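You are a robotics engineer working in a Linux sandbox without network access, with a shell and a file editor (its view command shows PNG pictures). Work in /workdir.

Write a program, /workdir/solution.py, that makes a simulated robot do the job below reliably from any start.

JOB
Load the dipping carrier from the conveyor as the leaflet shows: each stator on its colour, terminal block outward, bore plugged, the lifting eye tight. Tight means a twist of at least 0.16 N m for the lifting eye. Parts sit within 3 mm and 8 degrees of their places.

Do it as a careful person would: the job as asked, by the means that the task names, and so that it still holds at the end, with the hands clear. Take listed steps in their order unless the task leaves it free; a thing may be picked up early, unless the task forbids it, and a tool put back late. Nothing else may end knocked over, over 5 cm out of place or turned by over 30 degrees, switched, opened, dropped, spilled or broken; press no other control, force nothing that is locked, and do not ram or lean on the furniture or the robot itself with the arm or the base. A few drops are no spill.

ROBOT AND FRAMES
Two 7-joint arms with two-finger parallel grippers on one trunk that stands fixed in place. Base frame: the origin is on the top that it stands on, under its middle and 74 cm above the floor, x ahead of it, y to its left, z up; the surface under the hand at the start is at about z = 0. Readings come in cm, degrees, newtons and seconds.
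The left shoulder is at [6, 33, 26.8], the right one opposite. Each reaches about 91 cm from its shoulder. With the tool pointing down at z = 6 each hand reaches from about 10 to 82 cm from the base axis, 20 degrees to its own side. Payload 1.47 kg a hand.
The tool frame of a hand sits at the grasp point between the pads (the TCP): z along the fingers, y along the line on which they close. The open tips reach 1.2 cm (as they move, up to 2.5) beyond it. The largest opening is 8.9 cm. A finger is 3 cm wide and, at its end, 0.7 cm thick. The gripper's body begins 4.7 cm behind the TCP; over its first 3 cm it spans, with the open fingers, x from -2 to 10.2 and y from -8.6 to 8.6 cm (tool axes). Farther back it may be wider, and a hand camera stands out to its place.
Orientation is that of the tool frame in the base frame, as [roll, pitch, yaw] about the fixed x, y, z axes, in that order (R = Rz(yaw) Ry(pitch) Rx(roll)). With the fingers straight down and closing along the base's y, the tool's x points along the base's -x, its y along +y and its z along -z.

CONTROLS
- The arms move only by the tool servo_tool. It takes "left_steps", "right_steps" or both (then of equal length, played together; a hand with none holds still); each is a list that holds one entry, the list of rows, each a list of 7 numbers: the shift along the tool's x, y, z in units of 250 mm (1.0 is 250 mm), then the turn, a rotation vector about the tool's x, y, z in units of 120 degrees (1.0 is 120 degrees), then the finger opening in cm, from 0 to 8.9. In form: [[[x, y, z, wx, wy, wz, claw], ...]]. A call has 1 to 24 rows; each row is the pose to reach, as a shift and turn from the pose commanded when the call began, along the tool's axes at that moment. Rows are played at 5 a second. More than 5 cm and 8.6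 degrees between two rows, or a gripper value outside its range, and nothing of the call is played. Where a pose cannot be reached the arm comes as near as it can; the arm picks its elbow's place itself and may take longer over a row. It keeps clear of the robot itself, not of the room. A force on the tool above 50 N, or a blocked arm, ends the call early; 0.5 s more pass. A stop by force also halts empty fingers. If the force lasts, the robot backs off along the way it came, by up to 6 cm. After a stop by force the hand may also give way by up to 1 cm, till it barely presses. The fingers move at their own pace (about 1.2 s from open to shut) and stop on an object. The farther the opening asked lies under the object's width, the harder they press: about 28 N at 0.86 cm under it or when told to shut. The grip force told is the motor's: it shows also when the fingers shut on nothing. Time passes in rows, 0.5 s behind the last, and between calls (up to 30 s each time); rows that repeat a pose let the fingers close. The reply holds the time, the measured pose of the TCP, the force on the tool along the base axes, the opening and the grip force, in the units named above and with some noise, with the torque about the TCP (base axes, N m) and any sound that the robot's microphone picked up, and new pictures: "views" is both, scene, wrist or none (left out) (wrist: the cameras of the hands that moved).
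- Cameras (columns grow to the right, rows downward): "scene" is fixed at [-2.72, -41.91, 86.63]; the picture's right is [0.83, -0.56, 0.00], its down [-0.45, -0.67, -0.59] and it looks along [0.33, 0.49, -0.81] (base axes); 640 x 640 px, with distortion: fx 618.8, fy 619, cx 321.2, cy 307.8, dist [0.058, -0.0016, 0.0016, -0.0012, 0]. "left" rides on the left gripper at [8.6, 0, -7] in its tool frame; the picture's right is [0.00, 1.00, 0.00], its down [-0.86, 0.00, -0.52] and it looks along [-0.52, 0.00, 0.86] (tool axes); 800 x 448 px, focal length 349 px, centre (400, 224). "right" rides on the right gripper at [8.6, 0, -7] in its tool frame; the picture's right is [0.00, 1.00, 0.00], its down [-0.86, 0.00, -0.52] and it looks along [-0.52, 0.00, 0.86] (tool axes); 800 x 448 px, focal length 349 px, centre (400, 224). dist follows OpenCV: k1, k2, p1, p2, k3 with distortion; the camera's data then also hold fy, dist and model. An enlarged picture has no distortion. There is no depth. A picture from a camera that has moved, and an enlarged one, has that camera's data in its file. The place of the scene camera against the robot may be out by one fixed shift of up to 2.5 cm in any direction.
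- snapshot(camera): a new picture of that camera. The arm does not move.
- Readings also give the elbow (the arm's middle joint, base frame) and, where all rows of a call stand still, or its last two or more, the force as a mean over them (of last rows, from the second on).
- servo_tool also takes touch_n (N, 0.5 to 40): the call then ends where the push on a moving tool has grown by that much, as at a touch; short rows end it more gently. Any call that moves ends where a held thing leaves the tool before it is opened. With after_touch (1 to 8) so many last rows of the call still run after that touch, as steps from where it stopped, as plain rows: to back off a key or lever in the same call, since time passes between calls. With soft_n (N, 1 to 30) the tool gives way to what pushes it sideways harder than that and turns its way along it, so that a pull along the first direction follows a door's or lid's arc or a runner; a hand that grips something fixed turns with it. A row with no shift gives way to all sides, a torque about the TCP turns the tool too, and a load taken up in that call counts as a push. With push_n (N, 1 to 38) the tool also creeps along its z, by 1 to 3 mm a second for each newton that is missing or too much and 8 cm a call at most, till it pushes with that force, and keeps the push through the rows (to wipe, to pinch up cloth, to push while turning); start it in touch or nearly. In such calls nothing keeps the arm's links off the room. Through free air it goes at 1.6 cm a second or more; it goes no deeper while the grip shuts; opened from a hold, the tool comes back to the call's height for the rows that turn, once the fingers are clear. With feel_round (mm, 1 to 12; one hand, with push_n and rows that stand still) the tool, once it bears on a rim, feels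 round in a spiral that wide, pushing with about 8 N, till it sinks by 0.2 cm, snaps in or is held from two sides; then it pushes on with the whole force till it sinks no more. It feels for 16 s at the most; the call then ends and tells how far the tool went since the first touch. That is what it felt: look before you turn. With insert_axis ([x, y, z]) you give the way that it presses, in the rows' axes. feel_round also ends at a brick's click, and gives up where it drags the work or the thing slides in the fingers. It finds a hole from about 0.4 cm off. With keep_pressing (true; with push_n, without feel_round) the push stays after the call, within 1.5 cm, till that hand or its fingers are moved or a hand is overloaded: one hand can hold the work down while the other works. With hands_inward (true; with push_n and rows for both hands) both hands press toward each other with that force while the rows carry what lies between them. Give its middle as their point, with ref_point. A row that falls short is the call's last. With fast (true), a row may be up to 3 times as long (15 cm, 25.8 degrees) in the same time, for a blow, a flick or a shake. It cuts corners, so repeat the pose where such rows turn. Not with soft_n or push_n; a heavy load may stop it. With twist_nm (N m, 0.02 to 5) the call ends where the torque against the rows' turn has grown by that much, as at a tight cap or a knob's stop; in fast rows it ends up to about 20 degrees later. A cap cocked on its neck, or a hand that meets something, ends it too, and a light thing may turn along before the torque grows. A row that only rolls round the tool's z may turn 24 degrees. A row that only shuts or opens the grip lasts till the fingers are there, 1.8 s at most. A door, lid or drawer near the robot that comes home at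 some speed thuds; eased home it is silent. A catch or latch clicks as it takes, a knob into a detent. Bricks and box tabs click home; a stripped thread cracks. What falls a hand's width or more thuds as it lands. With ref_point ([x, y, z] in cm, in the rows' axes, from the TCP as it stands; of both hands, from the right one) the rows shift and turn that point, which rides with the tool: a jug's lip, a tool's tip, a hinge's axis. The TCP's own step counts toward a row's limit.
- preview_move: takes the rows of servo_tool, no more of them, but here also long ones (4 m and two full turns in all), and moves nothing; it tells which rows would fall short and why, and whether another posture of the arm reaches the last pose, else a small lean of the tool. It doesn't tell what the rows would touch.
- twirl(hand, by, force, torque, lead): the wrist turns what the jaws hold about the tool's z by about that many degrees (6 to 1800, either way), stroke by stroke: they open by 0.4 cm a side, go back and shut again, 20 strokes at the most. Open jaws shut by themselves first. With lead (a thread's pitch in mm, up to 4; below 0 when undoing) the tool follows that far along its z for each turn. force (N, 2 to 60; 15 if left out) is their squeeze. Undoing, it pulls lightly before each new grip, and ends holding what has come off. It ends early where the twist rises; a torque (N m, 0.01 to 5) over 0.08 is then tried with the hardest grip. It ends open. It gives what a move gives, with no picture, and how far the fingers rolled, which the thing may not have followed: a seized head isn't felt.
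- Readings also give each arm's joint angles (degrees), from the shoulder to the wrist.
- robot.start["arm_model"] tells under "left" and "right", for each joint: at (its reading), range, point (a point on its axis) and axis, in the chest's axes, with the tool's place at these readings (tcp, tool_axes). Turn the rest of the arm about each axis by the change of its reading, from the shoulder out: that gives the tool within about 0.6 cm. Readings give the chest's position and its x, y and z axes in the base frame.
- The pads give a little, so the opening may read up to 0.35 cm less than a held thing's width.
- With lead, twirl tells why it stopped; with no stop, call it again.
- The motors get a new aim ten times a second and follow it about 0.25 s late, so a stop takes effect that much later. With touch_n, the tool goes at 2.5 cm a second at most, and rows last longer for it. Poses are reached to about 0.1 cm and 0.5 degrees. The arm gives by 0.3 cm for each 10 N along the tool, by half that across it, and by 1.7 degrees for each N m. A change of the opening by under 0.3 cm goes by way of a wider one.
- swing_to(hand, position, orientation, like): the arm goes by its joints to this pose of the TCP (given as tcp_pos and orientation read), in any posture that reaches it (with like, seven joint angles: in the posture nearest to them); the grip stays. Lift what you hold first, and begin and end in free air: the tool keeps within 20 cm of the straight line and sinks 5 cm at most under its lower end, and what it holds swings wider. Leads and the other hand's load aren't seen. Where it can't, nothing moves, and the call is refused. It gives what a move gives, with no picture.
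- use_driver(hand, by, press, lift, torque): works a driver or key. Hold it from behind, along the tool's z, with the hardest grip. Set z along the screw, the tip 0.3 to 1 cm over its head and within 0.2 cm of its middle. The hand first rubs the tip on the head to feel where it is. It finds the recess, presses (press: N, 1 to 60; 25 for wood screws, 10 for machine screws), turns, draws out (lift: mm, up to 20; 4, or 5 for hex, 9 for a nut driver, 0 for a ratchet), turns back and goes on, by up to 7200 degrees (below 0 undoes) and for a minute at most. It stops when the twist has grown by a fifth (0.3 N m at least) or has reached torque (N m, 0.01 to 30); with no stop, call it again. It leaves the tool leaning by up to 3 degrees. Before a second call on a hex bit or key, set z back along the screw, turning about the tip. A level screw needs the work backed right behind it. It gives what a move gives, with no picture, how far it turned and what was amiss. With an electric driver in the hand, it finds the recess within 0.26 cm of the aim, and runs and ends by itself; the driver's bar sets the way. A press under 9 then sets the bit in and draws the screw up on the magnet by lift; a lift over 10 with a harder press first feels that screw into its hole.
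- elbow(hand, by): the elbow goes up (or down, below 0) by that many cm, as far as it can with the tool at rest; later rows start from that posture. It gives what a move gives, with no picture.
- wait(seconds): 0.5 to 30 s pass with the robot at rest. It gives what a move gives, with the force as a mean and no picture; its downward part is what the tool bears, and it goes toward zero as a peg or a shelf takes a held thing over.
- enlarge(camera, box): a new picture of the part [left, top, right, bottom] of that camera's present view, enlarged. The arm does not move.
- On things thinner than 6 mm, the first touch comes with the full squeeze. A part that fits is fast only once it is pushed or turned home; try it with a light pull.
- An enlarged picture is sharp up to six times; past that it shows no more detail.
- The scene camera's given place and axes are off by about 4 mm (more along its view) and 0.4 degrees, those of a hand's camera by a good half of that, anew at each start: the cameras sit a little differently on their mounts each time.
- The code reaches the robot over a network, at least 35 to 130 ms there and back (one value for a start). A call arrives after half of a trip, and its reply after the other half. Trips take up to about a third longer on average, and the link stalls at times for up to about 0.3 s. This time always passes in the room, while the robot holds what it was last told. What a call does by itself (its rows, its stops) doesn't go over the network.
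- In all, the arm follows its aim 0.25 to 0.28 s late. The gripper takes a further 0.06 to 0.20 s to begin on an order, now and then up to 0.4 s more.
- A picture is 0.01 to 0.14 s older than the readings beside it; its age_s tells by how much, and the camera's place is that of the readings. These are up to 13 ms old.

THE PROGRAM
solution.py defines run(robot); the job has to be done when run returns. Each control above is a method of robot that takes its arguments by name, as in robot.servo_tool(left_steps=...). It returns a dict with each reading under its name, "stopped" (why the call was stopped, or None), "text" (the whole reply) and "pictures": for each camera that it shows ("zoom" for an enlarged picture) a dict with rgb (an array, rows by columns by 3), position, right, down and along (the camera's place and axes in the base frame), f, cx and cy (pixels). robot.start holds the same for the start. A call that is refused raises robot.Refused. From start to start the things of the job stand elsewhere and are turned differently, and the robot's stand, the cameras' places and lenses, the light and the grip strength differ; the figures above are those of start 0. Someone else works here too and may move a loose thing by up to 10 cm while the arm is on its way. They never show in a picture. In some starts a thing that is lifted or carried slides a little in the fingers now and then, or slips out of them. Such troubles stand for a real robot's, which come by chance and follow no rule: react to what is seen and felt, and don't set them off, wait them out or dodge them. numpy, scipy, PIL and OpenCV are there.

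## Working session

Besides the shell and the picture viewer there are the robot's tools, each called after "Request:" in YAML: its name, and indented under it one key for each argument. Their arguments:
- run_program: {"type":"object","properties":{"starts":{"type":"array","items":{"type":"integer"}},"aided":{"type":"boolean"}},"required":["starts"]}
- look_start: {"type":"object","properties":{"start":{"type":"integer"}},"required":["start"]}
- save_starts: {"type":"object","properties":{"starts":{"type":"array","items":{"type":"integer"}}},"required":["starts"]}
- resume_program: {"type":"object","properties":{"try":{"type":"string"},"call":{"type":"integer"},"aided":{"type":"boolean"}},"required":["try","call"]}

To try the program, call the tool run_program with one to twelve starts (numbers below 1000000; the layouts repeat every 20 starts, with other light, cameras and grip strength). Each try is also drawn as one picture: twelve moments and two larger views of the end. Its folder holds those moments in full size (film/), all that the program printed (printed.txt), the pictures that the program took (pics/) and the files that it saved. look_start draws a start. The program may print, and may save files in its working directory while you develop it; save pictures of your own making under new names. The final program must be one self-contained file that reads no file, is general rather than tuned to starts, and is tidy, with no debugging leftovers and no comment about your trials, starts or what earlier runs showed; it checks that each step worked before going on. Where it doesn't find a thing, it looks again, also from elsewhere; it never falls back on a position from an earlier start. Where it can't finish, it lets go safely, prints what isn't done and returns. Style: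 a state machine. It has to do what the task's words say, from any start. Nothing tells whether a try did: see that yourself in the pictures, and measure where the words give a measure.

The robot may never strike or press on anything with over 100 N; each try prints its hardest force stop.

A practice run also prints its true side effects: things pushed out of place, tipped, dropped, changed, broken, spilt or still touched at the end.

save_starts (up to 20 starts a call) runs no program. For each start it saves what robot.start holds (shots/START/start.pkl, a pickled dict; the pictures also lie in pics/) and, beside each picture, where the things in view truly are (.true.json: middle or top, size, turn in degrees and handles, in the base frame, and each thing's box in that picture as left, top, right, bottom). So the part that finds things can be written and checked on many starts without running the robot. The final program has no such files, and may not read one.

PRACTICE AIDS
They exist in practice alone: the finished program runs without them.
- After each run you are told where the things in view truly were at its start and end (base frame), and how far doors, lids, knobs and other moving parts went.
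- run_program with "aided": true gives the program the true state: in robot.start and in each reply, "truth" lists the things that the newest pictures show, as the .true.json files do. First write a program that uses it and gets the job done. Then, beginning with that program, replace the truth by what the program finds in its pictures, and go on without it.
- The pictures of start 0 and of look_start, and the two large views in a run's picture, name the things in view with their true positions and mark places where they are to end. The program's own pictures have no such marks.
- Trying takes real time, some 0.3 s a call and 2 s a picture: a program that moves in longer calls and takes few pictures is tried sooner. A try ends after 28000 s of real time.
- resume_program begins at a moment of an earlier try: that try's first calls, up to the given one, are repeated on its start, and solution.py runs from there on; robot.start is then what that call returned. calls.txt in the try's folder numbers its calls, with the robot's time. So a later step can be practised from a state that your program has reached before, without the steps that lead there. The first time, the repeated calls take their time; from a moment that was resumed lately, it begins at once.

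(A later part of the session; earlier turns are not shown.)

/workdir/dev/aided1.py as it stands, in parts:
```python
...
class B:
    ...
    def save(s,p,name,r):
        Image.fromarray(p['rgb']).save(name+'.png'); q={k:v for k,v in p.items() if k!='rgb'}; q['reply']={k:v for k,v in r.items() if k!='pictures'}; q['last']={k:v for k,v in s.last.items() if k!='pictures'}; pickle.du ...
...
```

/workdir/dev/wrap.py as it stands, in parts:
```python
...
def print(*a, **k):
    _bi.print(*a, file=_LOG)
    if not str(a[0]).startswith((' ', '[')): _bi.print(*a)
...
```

Request:
run_program:
  starts: [19,5,9,1,6,10,12]
  aided: true

```text
start 19: the program ran to its end; ended at 755 s after 381 calls; force stops 0; side effects: none; picture: runs/015_start19/film.png
truly, at the start (base frame, cm): blue-banded stator middle [35.0, 21.5, 9.4], turned 90.0 degrees; red-banded stator middle [35.0, 30.3, 9.4], turned -90.0 degrees; green-banded stator middle [35.0, 39.2, 9.4], turned 0.0 degrees; yellow-banded stator middle [35.0, 48.1, 9.4], turned 180.0 degrees; masking plug middle [19.7, 15.9, 3.6], turned 93.0 degrees; masking plug middle [11.3, -6.3, 3.6], turned -70.0 degrees; masking plug middle [12.2, -20.7, 3.6], turned 68.0 degrees; masking plug middle [30.7, -20.1, 3.6], turned -108.0 degrees; lifting eye middle [45.6, -16.5, 2.8], turned -62.0 degrees; small pallet middle [35.0, 30.3, 6.8], turned -90.0 degrees; small pallet middle [35.0, 39.2, 6.8], turned -90.0 degrees; small pallet middle [35.0, 21.5, 6.8], turned -90.0 degrees; small pallet middle [35.0, 48.1, 6.8], turned -90.0 degrees; leaflet middle [64.5, 10.9, 13.3], turned -85.0 degrees; dipping carrier middle [33.0, 0.0, 5.0], turned -90.0 degrees
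truly, at the end (base frame, cm): blue-banded stator middle [37.6, -4.9, 3.8], turned -46.0 degrees; red-banded stator middle [28.0, 4.7, 3.8], turned 140.0 degrees; green-banded stator middle [37.6, 4.8, 3.8], turned 45.0 degrees; yellow-banded stator middle [28.1, -4.9, 3.8], turned -136.0 degrees; masking plug middle [37.7, -4.9, 4.3], turned 108.0 degrees; masking plug middle [27.9, 4.8, 4.3], turned -41.0 degrees; masking plug middle [28.1, -5.0, 4.3], turned 54.0 degrees; masking plug middle [37.7, 4.9, 4.3], turned -88.0 degrees; lifting eye middle [32.8, -0.1, 11.6], turned 6.0 degrees; small pallet middle [35.0, 48.0, 6.8], turned -90.0 degrees; small pallet middle [35.0, 39.2, 6.8], turned -90.0 degrees; small pallet middle [35.0, 30.3, 6.8], turned -90.0 degrees; small pallet middle [35.0, 21.5, 6.8], turned -90.0 degrees
The carrier is loaded.

start 5: the program ran to its end; ended at 828 s after 537 calls; force stops 0; side effects: bore plug is still touched; small pallet is still touched; picture: runs/015_start5/film.png
truly, at the start (base frame, cm): blue-banded stator middle [30.0, 16.5, 9.4], turned 90.0 degrees; red-banded stator middle [30.0, 25.3, 9.4], turned -90.0 degrees; green-banded stator middle [30.0, 34.2, 9.4], turned 0.0 degrees; yellow-banded stator middle [30.0, 43.1, 9.4], turned 180.0 degrees; masking plug middle [34.5, -27.0, 3.6], turned -37.0 degrees; masking plug middle [20.0, -24.2, 3.6], turned 142.0 degrees; masking plug middle [11.1, 7.5, 3.6], turned -39.0 degrees; masking plug middle [26.2, -38.4, 3.6], turned 162.0 degrees; lifting eye middle [25.9, -24.5, 2.8], turned -59.0 degrees; small pallet middle [30.0, 16.5, 6.8], turned -90.0 degrees; small pallet middle [30.0, 25.3, 6.8], turned -90.0 degrees; small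 pallet middle [30.0, 34.2, 6.8], turned -90.0 degrees; leaflet middle [56.6, -9.5, 13.3], turned -91.0 degrees; dipping carrier middle [28.0, -5.0, 5.0], turned -90.0 degrees; small pallet middle [30.0, 43.1, 6.8], turned -90.0 degrees
truly, at the end (base frame, cm): blue-banded stator middle [32.9, -9.9, 3.8], turned -45.0 degrees; red-banded stator middle [23.2, -0.1, 3.8], turned 135.0 degrees; green-banded stator middle [32.8, -0.2, 3.8], turned 45.0 degrees; yellow-banded stator middle [23.3, -9.8, 3.8], turned -135.0 degrees; masking plug middle [34.5, -27.0, 3.6], turned -37.0 degrees; masking plug middle [50.9, 24.6, 3.7], turned -133.0 degrees; masking plug middle [32.9, -9.8, 4.3], turned 100.0 degrees; masking plug middle [26.2, -38.4, 3.6], turned 162.0 degrees; lifting eye middle [25.9, -24.5, 2.8], turned -59.0 degrees; small pallet middle [30.0, 25.3, 6.8], turned -90.0 degrees; small pallet middle [29.9, 34.2, 6.8], turned -90.0 degrees; small pallet middle [30.0, 16.5, 6.8], turned -90.0 degrees; small pallet middle [29.9, 43.1, 6.8], turned -90.0 degrees; leaflet middle [56.6, -9.5, 13.3], turned -91.0 degrees; dipping carrier middle [28.0, -5.0, 5.0], turned -90.0 degrees
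ped in row 6 (left hand): the arm was blocked (forearm on something outside); the commanded pose is now the measured one
set_aside: stopped in row 6 (left hand): the arm was blocked (forearm on something outside); the commanded pose is now the measured one
set_aside: stopped in row 6 (left hand): the arm was blocked (forearm on something outside); the commanded pose is now the measured one
set_aside: stopped in row 5 (left hand): the arm was blocked (forearm on something outside); the commanded pose is now the measured one
set_aside: stopped in row 5 (left hand): the arm was blocked; the commanded pose is now the measured one
set_aside: stopped in row 5 (left hand): the arm was blocked (forearm on something outside); the commanded pose is now the measured one
set_aside: stopped in row 5 (left hand): the arm was blocked (forearm on something outside); the commanded pose is now the measured one
set_aside: stopped in row 5 (left hand): the arm was blocked (forearm on something outside); the commanded pose is now the measured one
set_aside: stopped in row 6 (left hand): the arm was blocked (forearm on something outside); the commanded pose is now the measured one
set_aside: stopped in row 7 (left hand): the arm was blocked (forearm on something outside); the commanded pose is now the measured one
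set_aside: stopped in row 5 (left hand): the arm was blocked (forearm on something outside); the commanded pose is now the measured one
set_aside: stopped in row 5 (left hand): the arm was blocked (forearm on something outside); the commanded pose is now the measured one
set_aside: stopped in row 5 (left hand): the arm was blocked (forearm on something outside); the commanded pose is now the measured one
set_aside: stopped in row 5 (left hand): the arm was blocked; the commanded pose is now the measured one
set_aside: stopped in row 5 (left hand): the arm was blocked (forearm on something outside); the commanded pose is now the measured one
set_aside: stopped in row 6 (left hand): the arm was blocked (forearm on something outside); the commanded pose is now the measured one
set_aside: stopped in row 6 (left hand): the arm was blocked (forearm on something outside); the commanded pose is now the measured one
finish: stopped in row 4 (left hand): the arm was blocked (forearm on something outside); the commanded pose is now the measured one
Not done: the red bore is not plugged; the green bore is not plugged; the yellow bore is not plugged; the lifting eye is not tight.

start 9: the program ran to its end; ended at 997 s after 563 calls; force stops 0; side effects: none; picture: runs/015_start9/film.png
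truly, at the start (base frame, cm): blue-banded stator middle [30.0, 16.5, 9.4], turned 90.0 degrees; red-banded stator middle [30.0, 25.4, 9.4], turned -90.0 degrees; green-banded stator middle [30.0, 34.2, 9.4], turned 0.0 degrees; yellow-banded stator middle [30.0, 43.1, 9.4], turned -180.0 degrees; masking plug middle [24.0, -26.4, 3.6], turned -25.0 degrees; masking plug middle [38.8, -46.2, 3.6], turned 49.0 degrees; masking plug middle [26.2, -35.9, 3.6], turned -2.0 degrees; masking plug middle [44.9, -23.2, 3.6], turned -168.0 degrees; lifting eye middle [3.1, -10.7, 2.8], turned 135.0 degrees; small pallet middle [30.0, 16.5, 6.8], turned -90.0 degrees; small pallet middle [30.0, 25.4, 6.8], turned -90.0 degrees; leaflet middle [59.4, -3.6, 13.3], turned -87.0 degrees; dipping carrier middle [28.0, -5.0, 5.0], turned -90.0 degrees; small pallet middle [30.0, 34.2, 6.8], turned -90.0 degrees; small pallet middle [30.0, 43.1, 6.8], turned -90.0 degrees
truly, at the end (base frame, cm): blue-banded stator middle [32.9, -9.7, 3.8], turned -46.0 degrees; red-banded stator middle [23.2, -0.2, 3.8], turned 135.0 degrees; green-banded stator middle [32.9, -0.2, 3.8], turned 44.0 degrees; yellow-banded stator middle [23.2, -9.7, 3.8], turned -135.0 degrees; masking plug middle [23.2, -0.2, 4.3], turned 40.0 degrees; masking plug middle [32.9, -9.7, 4.3], turned 23.0 degrees; masking plug middle [23.2, -9.7, 4.3], turned -20.0 degrees; masking plug middle [32.9, -0.3, 4.3], turned -143.0 degrees; lifting eye middle [28.0, -5.0, 11.6], turned -71.0 degrees; small pallet middle [29.9, 43.1, 6.8], turned -90.0 degrees; small pallet middle [29.9, 34.3, 6.8], turned -90.0 degrees; small pallet middle [30.0, 25.3, 6.8], turned -90.0 degrees
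carry: the red stator has left the fingers
carry: the yellow stator has left the fingers
carry: the plug has left the fingers
carry: the plug has left the fingers
set_aside: the lifting eye has left the fingers
The carrier is loaded.

start 1: the program ran to its end; ended at 1781 s after 779 calls; force stops 0; side effects: none; picture: runs/015_start1/film.png
truly, at the start (base frame, cm): blue-banded stator middle [25.0, 26.5, 9.4], turned 90.0 degrees; red-banded stator middle [25.0, 35.4, 9.4], turned -90.0 degrees; green-banded stator middle [25.0, 44.2, 9.4], turned 0.0 degrees; yellow-banded stator middle [25.0, 53.1, 9.4], turned -180.0 degrees; masking plug middle [23.9, -16.0, 3.6], turned 150.0 degrees; masking plug middle [28.4, -9.7, 3.6], turned -179.0 degrees; masking plug middle [24.1, -29.4, 3.6], turned -5.0 degrees; masking plug middle [13.1, -14.7, 3.6], turned 53.0 degrees; lifting eye middle [35.9, -25.6, 2.8], turned -174.0 degrees; leaflet middle [50.7, 4.5, 13.3], turned -86.0 degrees; small pallet middle [25.0, 26.5, 6.8], turned -90.0 degrees; small pallet middle [25.0, 35.4, 6.8], turned -90.0 degrees; dipping carrier middle [23.0, 5.0, 5.0], turned -90.0 degrees; small pallet middle [25.0, 44.2, 6.8], turned -90.0 degrees; small pallet middle [25.0, 53.1, 6.8], turned -90.0 degrees
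truly, at the end (base frame, cm): blue-banded stator middle [27.9, 0.1, 3.8], turned -45.0 degrees; red-banded stator middle [18.1, 9.7, 3.8], turned 135.0 degrees; green-banded stator middle [27.8, 9.9, 3.8], turned 43.0 degrees; yellow-banded stator middle [18.2, 0.2, 3.8], turned -136.0 degrees; masking plug middle [18.1, 9.7, 4.3], turned -101.0 degrees; masking plug middle [22.7, 8.6, 2.1], turned 148.0 degrees; masking plug middle [24.1, -29.4, 3.6], turned -5.0 degrees; masking plug middle [27.7, 9.9, 4.3], turned 22.0 degrees; lifting eye middle [35.9, -25.6, 2.8], turned -174.0 degrees; small pallet middle [25.0, 53.1, 6.8], turned -90.0 degrees; small pallet middle [25.0, 44.2, 6.8], turned -90.0 degrees; small pallet middle [25.0, 35.4, 6.8], turned -90.0 degrees; small pallet middle [25.0, 26.5, 6.8], turned -90.0 degrees
carry: the blue stator has left the fingers
carry: the red stator has left the fingers
carry: the plug has left the fingers
carry: the plug has left the fingers
approach: no hand can get at the plug
approach: no hand can get at the plug
approach: no hand can get at the plug
approach: no hand can get at the plug
approach: no hand can get at the plug
approach: no hand can get at the plug
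approach: no hand can get at the plug
approach: no hand can get at the plug
approach: no hand can get at the plug
Not done: the blue bore is not plugged; the yellow bore is not plugged; the lifting eye is not tight.

start 6: the program ran to its end; ended at 547 s after 335 calls; force stops 0; side effects: none; picture: runs/015_start6/film.png
truly, at the start (base frame, cm): blue-banded stator middle [30.0, 16.5, 9.4], turned 90.0 degrees; red-banded stator middle [30.0, 25.4, 9.4], turned -90.0 degrees; green-banded stator middle [30.0, 34.2, 9.4], turned 0.0 degrees; yellow-banded stator middle [30.0, 43.1, 9.4], turned -180.0 degrees; masking plug middle [20.9, -33.1, 3.6], turned -25.0 degrees; masking plug middle [23.2, -24.1, 3.6], turned 87.0 degrees; masking plug middle [32.8, -21.7, 3.6], turned -8.0 degrees; masking plug middle [34.7, -30.0, 3.6], turned -133.0 degrees; lifting eye middle [9.3, -21.1, 2.8], turned 49.0 degrees; leaflet middle [53.4, 0.9, 13.3], turned -89.0 degrees; small pallet middle [30.0, 16.5, 6.8], turned -90.0 degrees; small pallet middle [30.0, 25.4, 6.8], turned -90.0 degrees; dipping carrier middle [28.0, -5.0, 5.0], turned -90.0 degrees; small pallet middle [30.0, 34.2, 6.8], turned -90.0 degrees
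truly, at the end (base frame, cm): blue-banded stator middle [32.7, -9.8, 3.8], turned -45.0 degrees; red-banded stator middle [23.3, -0.2, 3.8], turned 134.0 degrees; green-banded stator middle [32.8, -0.2, 3.8], turned 45.0 degrees; yellow-banded stator middle [23.3, -9.8, 3.8], turned -135.0 degrees; masking plug middle [20.9, -33.1, 3.6], turned -25.0 degrees; masking plug middle [29.6, -20.9, 1.4], turned 68.0 degrees; masking plug middle [23.3, -0.2, 4.3], turned 167.0 degrees; masking plug middle [32.7, -0.2, 4.3], turned -87.0 degrees; lifting eye middle [9.3, -21.1, 2.8], turned 49.0 degrees; small pallet middle [29.8, 43.0, 6.8], turned -90.0 degrees; small pallet middle [29.9, 34.2, 6.8], turned -90.0 degrees; small pallet middle [29.9, 25.4, 6.8], turned -90.0 degrees
carry: the blue stator has left the fingers
carry: the plug has left the fingers
carry: the plug has left the fingers
Not done: the blue bore is not plugged; the yellow bore is not plugged; the lifting eye is not tight.

start 10: the program ran to its end; ended at 548 s after 301 calls; force stops 0; side effects: none; picture: runs/015_start10/film.png
truly, at the start (base frame, cm): blue-banded stator middle [35.0, 21.5, 9.4], turned 90.0 degrees; red-banded stator middle [35.0, 30.3, 9.4], turned -90.0 degrees; green-banded stator middle [35.0, 39.2, 9.4], turned 0.0 degrees; yellow-banded stator middle [35.0, 48.1, 9.4], turned 180.0 degrees; masking plug middle [18.2, -28.8, 3.6], turned -105.0 degrees; masking plug middle [13.4, -15.5, 3.6], turned -45.0 degrees; masking plug middle [36.8, -34.7, 3.6], turned -16.0 degrees; masking plug middle [32.9, -18.9, 3.6], turned -103.0 degrees; lifting eye middle [46.2, -23.9, 2.8], turned -120.0 degrees; small pallet middle [35.0, 21.5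, 6.8], turned -90.0 degrees; leaflet middle [56.5, 11.5, 13.3], turned -92.0 degrees; dipping carrier middle [33.0, 0.0, 5.0], turned -90.0 degrees; small pallet middle [35.0, 30.3, 6.8], turned -90.0 degrees; small pallet middle [35.0, 39.2, 6.8], turned -90.0 degrees
truly, at the end (base frame, cm): blue-banded stator middle [37.8, -4.8, 3.8], turned -45.0 degrees; red-banded stator middle [28.2, 4.8, 3.8], turned 133.0 degrees; green-banded stator middle [37.8, 4.8, 3.8], turned 46.0 degrees; yellow-banded stator middle [28.1, -4.9, 3.8], turned -134.0 degrees; masking plug middle [28.2, 4.7, 4.3], turned 9.0 degrees; masking plug middle [37.8, -4.7, 4.3], turned -162.0 degrees; masking plug middle [28.0, -4.9, 4.3], turned 34.0 degrees; masking plug middle [37.7, 4.8, 4.3], turned -90.0 degrees; lifting eye middle [32.9, 0.0, 11.6], turned 171.0 degrees; small pallet middle [34.9, 48.0, 6.8], turned -90.0 degrees; small pallet middle [35.0, 39.2, 6.8], turned -90.0 degrees; small pallet middle [35.0, 30.3, 6.8], turned -90.0 degrees; small pallet middle [35.0, 21.5, 6.8], turned -90.0 degrees
The green stator has slid in the fingers.
The carrier is loaded.

start 12: the program ran to its end; ended at 1141 s after 654 calls; force stops 0; side effects: none; picture: runs/015_start12/film.png
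truly, at the start (base frame, cm): blue-banded stator middle [35.0, 21.5, 9.4], turned 90.0 degrees; red-banded stator middle [35.0, 30.4, 9.4], turned -90.0 degrees; green-banded stator middle [35.0, 39.2, 9.4], turned 0.0 degrees; yellow-banded stator middle [35.0, 48.1, 9.4], turned -180.0 degrees; masking plug middle [16.0, -8.0, 3.6], turned 24.0 degrees; masking plug middle [26.9, -18.9, 3.6], turned -99.0 degrees; masking plug middle [31.2, -34.2, 3.6], turned -46.0 degrees; masking plug middle [37.5, -28.6, 3.6], turned -86.0 degrees; lifting eye middle [18.2, -31.7, 2.8], turned 83.0 degrees; small pallet middle [35.0, 21.5, 6.8], turned -90.0 degrees; small pallet middle [35.0, 30.4, 6.8], turned -90.0 degrees; leaflet middle [58.6, 5.7, 13.3], turned -82.0 degrees; dipping carrier middle [33.0, 0.0, 5.0], turned -90.0 degrees; small pallet middle [35.0, 39.2, 6.8], turned -90.0 degrees; small pallet middle [35.0, 48.1, 6.8], turned -90.0 degrees
truly, at the end (base frame, cm): blue-banded stator middle [37.8, -4.7, 3.8], turned -46.0 degrees; red-banded stator middle [28.1, 4.9, 3.8], turned 135.0 degrees; green-banded stator middle [37.9, 4.9, 3.8], turned 46.0 degrees; yellow-banded stator middle [42.2, -25.4, 3.1], turned -168.0 degrees; masking plug middle [37.9, 4.9, 4.3], turned 3.0 degrees; masking plug middle [28.1, 4.9, 4.3], turned 10.0 degrees; masking plug middle [37.8, -4.8, 4.3], turned -120.0 degrees; masking plug middle [28.2, -4.8, 4.3], turned -50.0 degrees; lifting eye middle [33.0, 0.0, 11.6], turned -68.0 degrees; small pallet middle [35.0, 48.1, 6.8], turned -90.0 degrees; small pallet middle [34.9, 39.3, 6.8], turned -90.0 degrees; small pallet middle [34.9, 30.4, 6.8], turned -90.0 degrees; small pallet middle [35.0, 21.5, 6.8],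 turned -90.0 degrees
carry: the plug has left the fingers
The lifting eye has slid in the fingers.
insert: the carrier is not where it was
The carrier is nowhere in sight.
The carrier is nowhere in sight.
Not done: the yellow stator is not on its seat.
```

```bash
cd /workdir; grep -n -E "^\[|^[A-Za-z]|LOSE|NO " runs/015_start12/log.txt | awk 'NR>36' | cut -c1-150 | head -50; grep -h FEEL runs/015_start1[029]/log.txt | cut -c1-330 | head -7
```

```text
157:[179 t323 cpu29] APPROACH plug blue
160:[182 t328 cpu30] PICK plug blue
162:[186 t336 cpu30] CARRY plug blue
165:    LOSE plug (36.23,-12.22,8.92) yaw 147.2 tilt 0.4 | err [ 7.93 -7.3   8.2 ] yaw -51.0 tilt 0
166:carry: the plug has left the fingers
167:[188 t339 cpu30] RECOVER plug blue
168:[191 t342 cpu30] SEARCH plug blue
169:    LOSE plug None 
178:[209 t387 cpu52] APPROACH plug blue
181:[212 t393 cpu52] APPROACH plug blue
184:[215 t396 cpu53] APPROACH plug blue
187:[218 t398 cpu53] APPROACH plug blue
190:[221 t400 cpu54] APPROACH plug blue
193:[224 t402 cpu54] APPROACH plug blue
196:[227 t404 cpu55] PICK plug blue
198:[231 t412 cpu55] SET_ASIDE plug blue
204:[245 t436 cpu56] APPROACH plug blue
207:[248 t444 cpu57] PICK plug blue
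209:[252 t452 cpu57] CARRY plug blue
210:[254 t456 cpu57] INSERT plug blue
218:[261 t468 cpu58] VERIFY plug blue
221:[262 t468 cpu58] APPROACH lifting eye None
226:[267 t474 cpu60] PICK lifting eye None
228:[271 t482 cpu60] SET_ASIDE lifting eye None
235:[286 t507 cpu62] APPROACH lifting eye None
238:[290 t517 cpu62] PICK lifting eye None
240:[294 t525 cpu62] CARRY lifting eye None
242:[297 t533 cpu62] INSERT lifting eye None
244:The lifting eye has slid in the fingers.
251:[302 t538 cpu63] START_THREAD lifting eye None
255:[315 t579 cpu63] SET_ASIDE lifting eye None
261:[329 t602 cpu64] APPROACH lifting eye None
264:[333 t613 cpu65] PICK lifting eye None
266:[337 t620 cpu65] CARRY lifting eye None
267:[339 t624 cpu65] INSERT lifting eye None
275:[344 t629 cpu65] START_THREAD lifting eye None
277:[347 t637 cpu65] RUN_DOWN lifting eye None
279:[388 t732 cpu66] TIGHTEN lifting eye None
283:[411 t761 cpu66] INSPECT lifting eye None
292:    LOSE yellow stator (28.25,-4.90,0.70) yaw -124.4 tilt 0.0 | err [-0.05  0.01 -0.02] yaw -125.0 tilt 0
296:    NO plug (28.26,-4.93,0.70) yaw -136.0 tilt 0.0 c0.38 e0.55 s2.1 | err [-0.04 -0.03 -0.02] yaw -51.0 tilt 0
297:    LOSE plug (28.31,-4.89,0.70) yaw -136.0 tilt 0.0 | err [ 0.01  0.01 -0.02] yaw -51.0 tilt 0
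299:[420 t774 cpu69] SEARCH lifting eye None
300:    LOSE yellow stator None 
309:[438 t803 cpu74] SEARCH lifting eye None
310:    LOSE plug None 
319:[456 t835 cpu82] APPROACH yellow stator yellow
322:[459 t844 cpu86] PICK yellow stator yellow
324:[463 t852 cpu86] SET_ASIDE yellow stator yellow
330:[477 t877 cpu89] APPROACH yellow stator yellow
      FEEL stopped in row 3 (left hand): it sank and bears again, or is held from two sides; the commanded pose is now the measured one ["left joints allow a turn about the tool's z of: [220.0, -210.0]", 'the left tool went since the first touch: [-0.02, 0.17, -0.56]', 'stopped in row 3 (left hand): it sank and bears again, or i
      FEEL stopped in row 3 (left hand): it sank and bears again, or is held from two sides; the commanded pose is now the measured one ["left joints allow a turn about the tool's z of: [300.0, -90.0]", 'the left tool went since the first touch: [0.0, -0.08, -0.57]', 'stopped in row 3 (left hand): it sank and bears again, or is 
      FEEL stopped in row 3 (right hand): it sank and bears again, or is held from two sides; the commanded pose is now the measured one ["right joints allow a turn about the tool's z of: [100.0, -300.0]", 'the right tool went since the first touch: [-0.12, -0.24, -3.74]', 'stopped in row 3 (right hand): it sank and bears again,
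      FEEL stopped in row 3 (right hand): it sank and bears again, or is held from two sides; the commanded pose is now the measured one ["right joints allow a turn about the tool's z of: [220.0, -170.0]", 'the right tool went since the first touch: [-0.26, 0.15, -4.97]', 'stopped in row 3 (right hand): it sank and bears again, 
      FEEL stopped in row 3 (left hand): it sank and bears again, or is held from two sides; the commanded pose is now the measured one ["left joints allow a turn about the tool's z of: [220.0, -210.0]", 'the left tool went since the first touch: [-0.27, 0.34, -0.83]', 'stopped in row 3 (left hand): it sank and bears again, or i
      FEEL stopped in row 3 (right hand): it sank and bears again, or is held from two sides; the commanded pose is now the measured one ["right joints allow a turn about the tool's z of: [250.0, -100.0]", 'the right tool went since the first touch: [-0.01, -0.18, -3.0]', 'stopped in row 3 (right hand): it sank and bears again, 
      FEEL None ["right joints allow a turn about the tool's z of: [180.0, -180.0]", 'the right tool went since the first touch: [0.03, -0.11, -0.04]'] [28.33, -4.95, 8.43]
```

```bash
cd /workdir && L=runs/015_start12/log.txt; grep -n "yellow stator\|stator.*yellow" $L | head -14 | cut -c1-170; sed -n '177,197p;221,228p;242,250p' $L | cut -c1-190; sed -n '330,350p' $L | cut -c1-170;  grep -h -B2 -A3 FEEL runs/015_start19/log.txt | grep -E "red stator|FEEL" | cut -c1-110 | head; grep "ok red" runs/015_start19/log.txt | cut -c1-140
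```

```text
19:    ok yellow stator (35.01,48.05,6.30) yaw -179.6 tilt 0.0 c0.66 e0.63 s2.9 | err [ 0.02 -0.05 -0.02] yaw -180.0 tilt 0
81:[104 t176 cpu22] APPROACH yellow stator yellow
83:    ok yellow stator (35.02,48.08,6.30) yaw 179.9 tilt 0.0 c0.74 e0.72 s1.0 | err [ 0.02 -0.02 -0.02] yaw -180.0 tilt 0
84:[107 t180 cpu22] PICK yellow stator yellow
86:[111 t188 cpu22] CARRY yellow stator yellow
88:[114 t195 cpu23] INSERT yellow stator yellow
90:    hold v26 yellow stator w5.4 used [0. 0. 0.] [ 0. -0.  0.] TRUE shift [-0.03  0.01  0.02] yaw 0 tilt 0 (exp 0)
93:    hold v27 yellow stator w5.4 used [0. 0. 0.] [ 0. -0.  0.] TRUE shift [-0.01  0.01  0.02] yaw 0 tilt 0 (exp 0)
96:[121 t205 cpu23] VERIFY yellow stator yellow
98:    ok yellow stator (28.15,-4.84,0.70) yaw -135.9 tilt 0.0 c0.74 e0.72 s1.0 | err [-0.04 -0.04 -0.02] yaw -136.0 tilt 0
148:    ok yellow stator (28.21,-4.81,0.70) yaw -135.9 tilt 0.0 c0.72 e0.56 s0.7 | err [ 0.01 -0.01 -0.02] yaw -136.0 tilt 0
151:    ok yellow stator (28.17,-4.81,0.70) yaw -135.9 tilt 0.0 c0.70 e0.62 s0.6 | err [-0.02 -0.01 -0.02] yaw -136.0 tilt 0
291:    ok yellow stator (28.25,-4.90,0.70) yaw -124.4 tilt 0.0 c0.74 e0.65 s1.7 | err [-0.05  0.01 -0.02] yaw -125.0 tilt 0
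292:    LOSE yellow stator (28.25,-4.90,0.70) yaw -124.4 tilt 0.0 | err [-0.05  0.01 -0.02] yaw -125.0 tilt 0
    ok plug (35.85,-20.74,1.44) yaw -96.0 tilt 89.7 c0.95 e0.72 s3.0 | err [ 0.01 -0.05  0.07] yaw -97.0 tilt 90
[209 t387 cpu52] APPROACH plug blue
    view 48 right [ 43.34 -21.73   8.48] yaw -7 lean 40 J [ -1  27  12 108   6  84  16]
    ok plug (35.86,-20.73,1.44) yaw -95.8 tilt 89.4 c0.94 e0.80 s1.0 | err [ 0.01 -0.04  0.08] yaw -97.0 tilt 90
[212 t393 cpu52] APPROACH plug blue
    view 49 right [ 43.36 -21.63   8.48] yaw -7 lean 40 J [ -1  27  12 108   6  84  16]
    ok plug (35.86,-20.74,1.43) yaw -94.4 tilt 89.3 c0.94 e0.80 s1.0 | err [ 0.01 -0.05  0.08] yaw -97.0 tilt 90
[215 t396 cpu53] APPROACH plug blue
    view 50 right [ 43.35 -21.65   8.43] yaw -7 lean 39 J [  0  27  12 108   6  83  16]
    ok plug (35.87,-20.73,1.41) yaw 48.4 tilt 89.3 c0.93 e0.88 s1.0 | err [ 0.02 -0.04  0.06] yaw -97.0 tilt 90
[218 t398 cpu53] APPROACH plug blue
    view 51 right [ 43.31 -21.65   8.32] yaw -7 lean 39 J [  0  27  12 108   6  83  16]
    ok plug (35.87,-20.71,1.40) yaw 82.1 tilt 89.2 c0.92 e0.85 s1.0 | err [ 0.02 -0.02  0.06] yaw -97.0 tilt 90
[221 t400 cpu54] APPROACH plug blue
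    view 52 right [ 43.31 -21.65   8.32] yaw -7 lean 39 J [  0  27  12 108   6  83  16]
    ok plug (35.86,-20.72,1.42) yaw 83.0 tilt 89.4 c0.90 e0.81 s1.0 | err [ 0.01 -0.03  0.06] yaw -97.0 tilt 90
[224 t402 cpu54] APPROACH plug blue
    view 53 right [ 43.43 -21.65   8.32] yaw -7 lean 39 J [  0  27  12 108   6  83  16]
    ok plug (35.86,-20.72,1.42) yaw 82.8 tilt 89.3 c0.94 e0.82 s1.0 | err [ 0.02 -0.04  0.07] yaw -97.0 tilt 90
[227 t404 cpu55] PICK plug blue
    grasp right purpose 1 cost 2.88 width 2.9 open 4.8 pitch 50 lean 39 wrist -25
[262 t468 cpu58] APPROACH lifting eye None
      preview: right hand would fall short: row 8, 9, 10, 11 (row 8: joint 2, 4 at its end (1 is at the shoulder); short by 1.7 cm and 4.0 degrees; no clear posture reaches the last pose fro
      preview: right hand would fall short: row 6, 7, 8, 9 (row 6: joint 2, 4 at its end (1 is at the shoulder); short by 1.7 cm and 5.0 degrees; no clear posture reaches the last pose from 
    view 61 right [ 20.71 -32.15  10.08] yaw -7 lean 20 J [ 17 -42 -20 171 -10  69  16]
    ok lifting eye (18.19,-31.70,0.00) yaw 82.7 tilt 0.0 c0.69 e0.83 s1.0 | err [-0.01 -0.01 -0.07] yaw 83.0 tilt 0
[267 t474 cpu60] PICK lifting eye None
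    grasp right purpose 1 cost 0.69 width 4.3 open 6.2 pitch -20 lean 20 wrist -13
[271 t482 cpu60] SET_ASIDE lifting eye None
[297 t533 cpu62] INSERT lifting eye None
    view 66 right [33.11 -0.11 15.19] yaw 108 lean 0 J [ 36  -2  14 133   0  50 -58]
The lifting eye has slid in the fingers.
    hold v66 lifting eye w0.86 used [0.   0.   0.31] [ 0. -0. -0.] TRUE shift [ 0.12 -0.04  0.19] yaw 0 tilt 2 (exp 0)
    ok carrier (32.98,0.02,0.00) yaw 0.0 tilt 0.0 c0.71 e0.89 s0.5 | err [-0.02  0.02 -0.05] yaw -90.0 tilt 0
    view 67 right [33.11 -0.11 14.71] yaw 108 lean 0 J [ 36  -2  14 133   0  49 -58]
    hold v67 lifting eye w0.86 used [0. 0. 0.] [-0.  0.  0.] TRUE shift [ 0.09  0.05 -0.1 ] yaw 0 tilt 2 (exp 0)
    ok carrier (33.00,0.03,0.00) yaw 0.0 tilt 0.0 c0.73 e0.89 s0.5 | err [-0.01  0.03 -0.05] yaw -90.0 tilt 0
      stop: stopped in row 4 (right hand): the force on the tool changed by as much as was asked; the commanded pose now l [33.09, 0.06, 14.35] [-1.5, -0.2, 0.0]
[477 t877 cpu89] APPROACH yellow stator yellow
    view 93 right [ 42.14 -25.46  10.02] yaw 29 lean 0 J [ 10  -7   2 148   0  39 -18]
    ok yellow stator (42.22,-25.40,0.00) yaw -150.4 tilt 0.0 c0.77 e0.71 s1.0 | err [ 0.03 -0.   -0.02] yaw -150.0 tilt 0
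[480 t884 cpu89] PICK yellow stator yellow
    grasp right purpose 0 cost 0.01 width 5.4 open 7.3 pitch 0 lean 0 wrist 18
[484 t892 cpu89] CARRY yellow stator yellow
[486 t896 cpu89] INSERT yellow stator yellow
    view 94 right [28.18 -4.92 15.45] yaw 45 lean 0 J [ 29 -17  22 146   8  50   0]
    hold v94 yellow stator w5.4 used [0. 0. 0.] [-0.  0. -0.] TRUE shift [ 0.02 -0.    0.08] yaw 1 tilt 0 (exp 0)
    NO carrier (32.99,0.04,0.00) yaw -0.0 tilt 0.0 c0.71 e0.88 s0.2 | err [-0.01  0.04 -0.05] yaw -90.0 tilt 0
insert: the carrier is not where it was
[487 t896 cpu90] RECOVER yellow stator yellow
[489 t898 cpu90] SET_ASIDE yellow stator yellow
      stop: stopped in row 8 (right hand): the force on the tool changed by as much as was asked; the commanded pose now l [42.22, -25.39, 4.13] [0.3, -0.1, -2.4]
    view 95 right [ 40.57 -23.47  17.14] yaw 127 lean 8 J [  22  -19   -2  147  -11   50 -100]
    view 96 right [ 44.36 -24.84  17.07] yaw 12 lean 8 J [  9  -4   3 130   0  62   0]
    view 97 right [ 41.65 -27.53  17.12] yaw -103 lean 8 J [ -3 -19   7 146  13  51  99]
    ok yellow stator (42.14,-25.43,-0.00) yaw -167.7 tilt 0.0 c0.72 e0.67 s3.0 | err [-0.05 -0.02 -0.02] yaw -168.0 tilt 0
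[503 t922 cpu92] SEARCH yellow stator yellow
    LOSE carrier (33.00,0.01,0.00) yaw -0.1 tilt 0.0 | err [-0.    0.01 -0.05] yaw -90.0 tilt 0
    view 98 right [36.35 -7.08 26.71] yaw -65 lean 8 J [ 13 -17  21 128  15  68  92]
      FEEL stopped in row 3 (left hand): it sank and bears again, or is held from two sides; the commanded pos
      FEEL stopped in row 3 (left hand): it sank and bears again, or is held from two sides; the commanded pos
      FEEL None ["left joints allow a turn about the tool's z of: [220.0, -200.0]", 'the left tool went since 
    ok red stator (28.22,4.87,0.70) yaw 134.4 tilt 0.0 c0.66 e0.65 s0.7 | err [ 0.02 -0.04 -0.02] yaw 135.0 ti
      FEEL None ["left joints allow a turn about the tool's z of: [180.0, -170.0]", 'the left tool went since 
      FEEL stopped in row 3 (right hand): it sank and bears again, or is held from two sides; the commanded po
      FEEL stopped in row 3 (right hand): it sank and bears again, or is held from two sides; the commanded po
    ok red stator (34.94,30.35,6.30) yaw -90.4 tilt 0.0 c0.62 e0.60 s3.8 | err [-0.06  0.06 -0.02] yaw -90.0 tilt 0
    ok red stator (34.98,30.34,6.30) yaw -89.8 tilt 0.0 c0.62 e0.66 s1.0 | err [-0.02  0.05 -0.02] yaw -90.0 tilt 0
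    ok red stator (28.17,4.85,0.70) yaw 134.4 tilt 0.0 c0.71 e0.66 s1.0 | err [-0.03 -0.05 -0.02] yaw 135.0 tilt 0
    ok red stator (28.21,4.88,0.70) yaw 134.4 tilt 0.0 c0.68 e0.62 s0.8 | err [ 0.02 -0.02 -0.02] yaw 135.0 tilt 0
    ok red stator (28.22,4.87,0.70) yaw 134.4 tilt 0.0 c0.66 e0.65 s0.7 | err [ 0.02 -0.04 -0.02] yaw 135.0 tilt 0
    ok red stator (27.94,4.68,0.70) yaw 140.5 tilt 0.0 c0.74 e0.66 s2.1 | err [-0.06 -0.02 -0.02] yaw 140.0 tilt 0
    ok red stator (27.93,4.70,0.70) yaw 139.3 tilt 0.0 c0.76 e0.65 s2.0 | err [-0.07 -0.   -0.02] yaw 140.0 tilt 0
```

```bash
cd /workdir && grep -m1 -B16 -A8 "was blocked" runs/015_start5/log.txt | cut -c1-200; echo; tail -12 runs/015_start6/log.txt | cut -c1-150 | head -6; grep -m1 -B8 "no hand" runs/015_start1/log.txt | cut -c1-170; ls runs/015_start5/film | tail -4
```

```text
    ok plug (17.88,18.91,1.42) yaw -50.4 tilt 89.8 c0.94 e0.74 s1.0 | err [0.01 0.05 0.03] yaw 129.0 tilt 90
[441 t745 cpu141] APPROACH plug yellow
    view 89 left [11.81 16.39  8.76] yaw -136 lean 33 J [ 81 -43  31 178 -10  57 -28]
    ok plug (17.88,18.91,1.41) yaw -50.5 tilt 89.7 c0.94 e0.75 s1.0 | err [0.01 0.05 0.03] yaw 129.0 tilt 90
[444 t747 cpu141] APPROACH plug yellow
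    view 90 left [11.81 16.4   8.76] yaw -136 lean 33 J [ 81 -43  31 178 -10  57 -28]
    ok plug (17.89,18.90,1.42) yaw -50.7 tilt 89.7 c0.95 e0.73 s1.0 | err [0.01 0.05 0.04] yaw 129.0 tilt 90
[447 t749 cpu142] APPROACH plug yellow
    view 91 left [11.8  16.4   8.68] yaw -136 lean 33 J [ 81 -43  31 178 -10  57 -28]
    ok plug (17.89,18.89,1.40) yaw -51.0 tilt 89.3 c0.96 e0.80 s1.0 | err [0.01 0.05 0.04] yaw 129.0 tilt 90
[450 t751 cpu142] APPROACH plug yellow
    view 92 left [11.8  16.41  8.68] yaw -137 lean 33 J [ 82 -44  31 178 -10  57 -28]
    ok plug (17.88,18.90,1.43) yaw -50.7 tilt 90.1 c0.94 e0.72 s1.0 | err [0.01 0.04 0.02] yaw 129.0 tilt 90
[453 t753 cpu142] PICK plug yellow
    grasp left purpose 1 cost 4.90 width 2.9 open 4.8 pitch 60 lean 33 wrist -76
[457 t760 cpu142] SET_ASIDE plug yellow
      stop: stopped in row 14 (left hand): the arm was blocked (forearm on something outside); the commanded pose is now t [49.85, 25.99, 6.94] [0.0, 0.3, 0.3]
set_aside: stopped in row 14 (left hand): the arm was blocked (forearm on something outside); the commanded pose is now the measured one
[460 t768 cpu143] RECOVER plug yellow
[462 t769 cpu143] SET_ASIDE plug yellow
      stop: stopped in row 7 (left hand): the arm was blocked (forearm on something outside); the commanded pose is now th [49.71, 26.35, 5.82] [0.4, -0.2, -1.1]
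set_aside: stopped in row 7 (left hand): the arm was blocked (forearm on something outside); the commanded pose is now the measured one
[464 t771 cpu143] RECOVER plug yellow
[466 t773 cpu143] SET_ASIDE plug yellow
      stop: stopped in row 5 (left hand): the arm was blocked; the commanded pose is now the measured one [49.68, 26.44, 5.96] [-0.3, -0.1, -0.8]

    ok plug (26.31,-19.56,1.45) yaw -111.5 tilt 89.8 c0.87 e0.68 s1.0 | err [0.04 0.03 0.07] yaw 68.0 tilt 90
[323 t532 cpu64] APPROACH plug yellow
    view 75 right [ 38.7  -24.58   5.34] yaw 158 lean 70 J [ -27   50   30   99    6  100 -152]
    ok plug (26.30,-19.56,1.46) yaw -111.3 tilt 89.8 c0.90 e0.72 s1.0 | err [0.03 0.02 0.08] yaw 68.0 tilt 90
[326 t534 cpu64] APPROACH plug yellow
    view 76 right [ 38.73 -24.5    5.23] yaw 158 lean 70 J [ -26   50   30   99    6  100 -152]
    ok plug (20.79,5.54,1.89) yaw -31.2 tilt 88.3 c0.92 e0.58 s3.1 | err [-0.03 -0.02 -0.1 ] yaw 148.0 tilt 90
      elbow [ 86. -36. -21. 159. -25.  56. -88.]
    view 126 left [20.48  8.24 15.96] yaw -170 lean 8 J [ 86 -36 -21 159 -25  56 -88]
    view 127 left [23.86  6.71 15.97] yaw -56 lean 8 J [ 65 -18  -9 146  -3  61   3]
    view 128 left [23.79 10.42 15.99] yaw 60 lean 8 J [ 44 -34   2 160  11  53  99]
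    ok plug (20.85,5.60,1.91) yaw -30.0 tilt 87.5 c0.91 e0.58 s1.9 | err [ 0.03  0.04 -0.03] yaw 148.0 tilt 90
[569 t1177 cpu287] APPROACH plug blue
    LOSE plug (20.85,5.60,1.91) yaw -30.0 tilt 87.5 | err [ 0.03  0.04 -0.03] yaw 148.0 tilt 90
approach: no hand can get at the plug
08_456s.png
09_585s.png
10_776s.png
11_828s.png
```

```bash
cd /workdir && python3 - <<'EOF'
from PIL import Image
a=Image.open('runs/015_start5/film/10_776s.png').convert('RGB'); print(a.size)
b=Image.open('runs/015_start1/v126.png').crop((200,0,600,320)); c=Image.open('runs/015_start1/v128.png').crop((200,0,600,320))
o=Image.new('RGB',(1040,640)); o.paste(a.resize((640,640)),(0,0)); o.paste(b,(640,0)); o.paste(c,(640,320)); o.save('pics/o.png')
EOF
```

```text
(640, 400)
```

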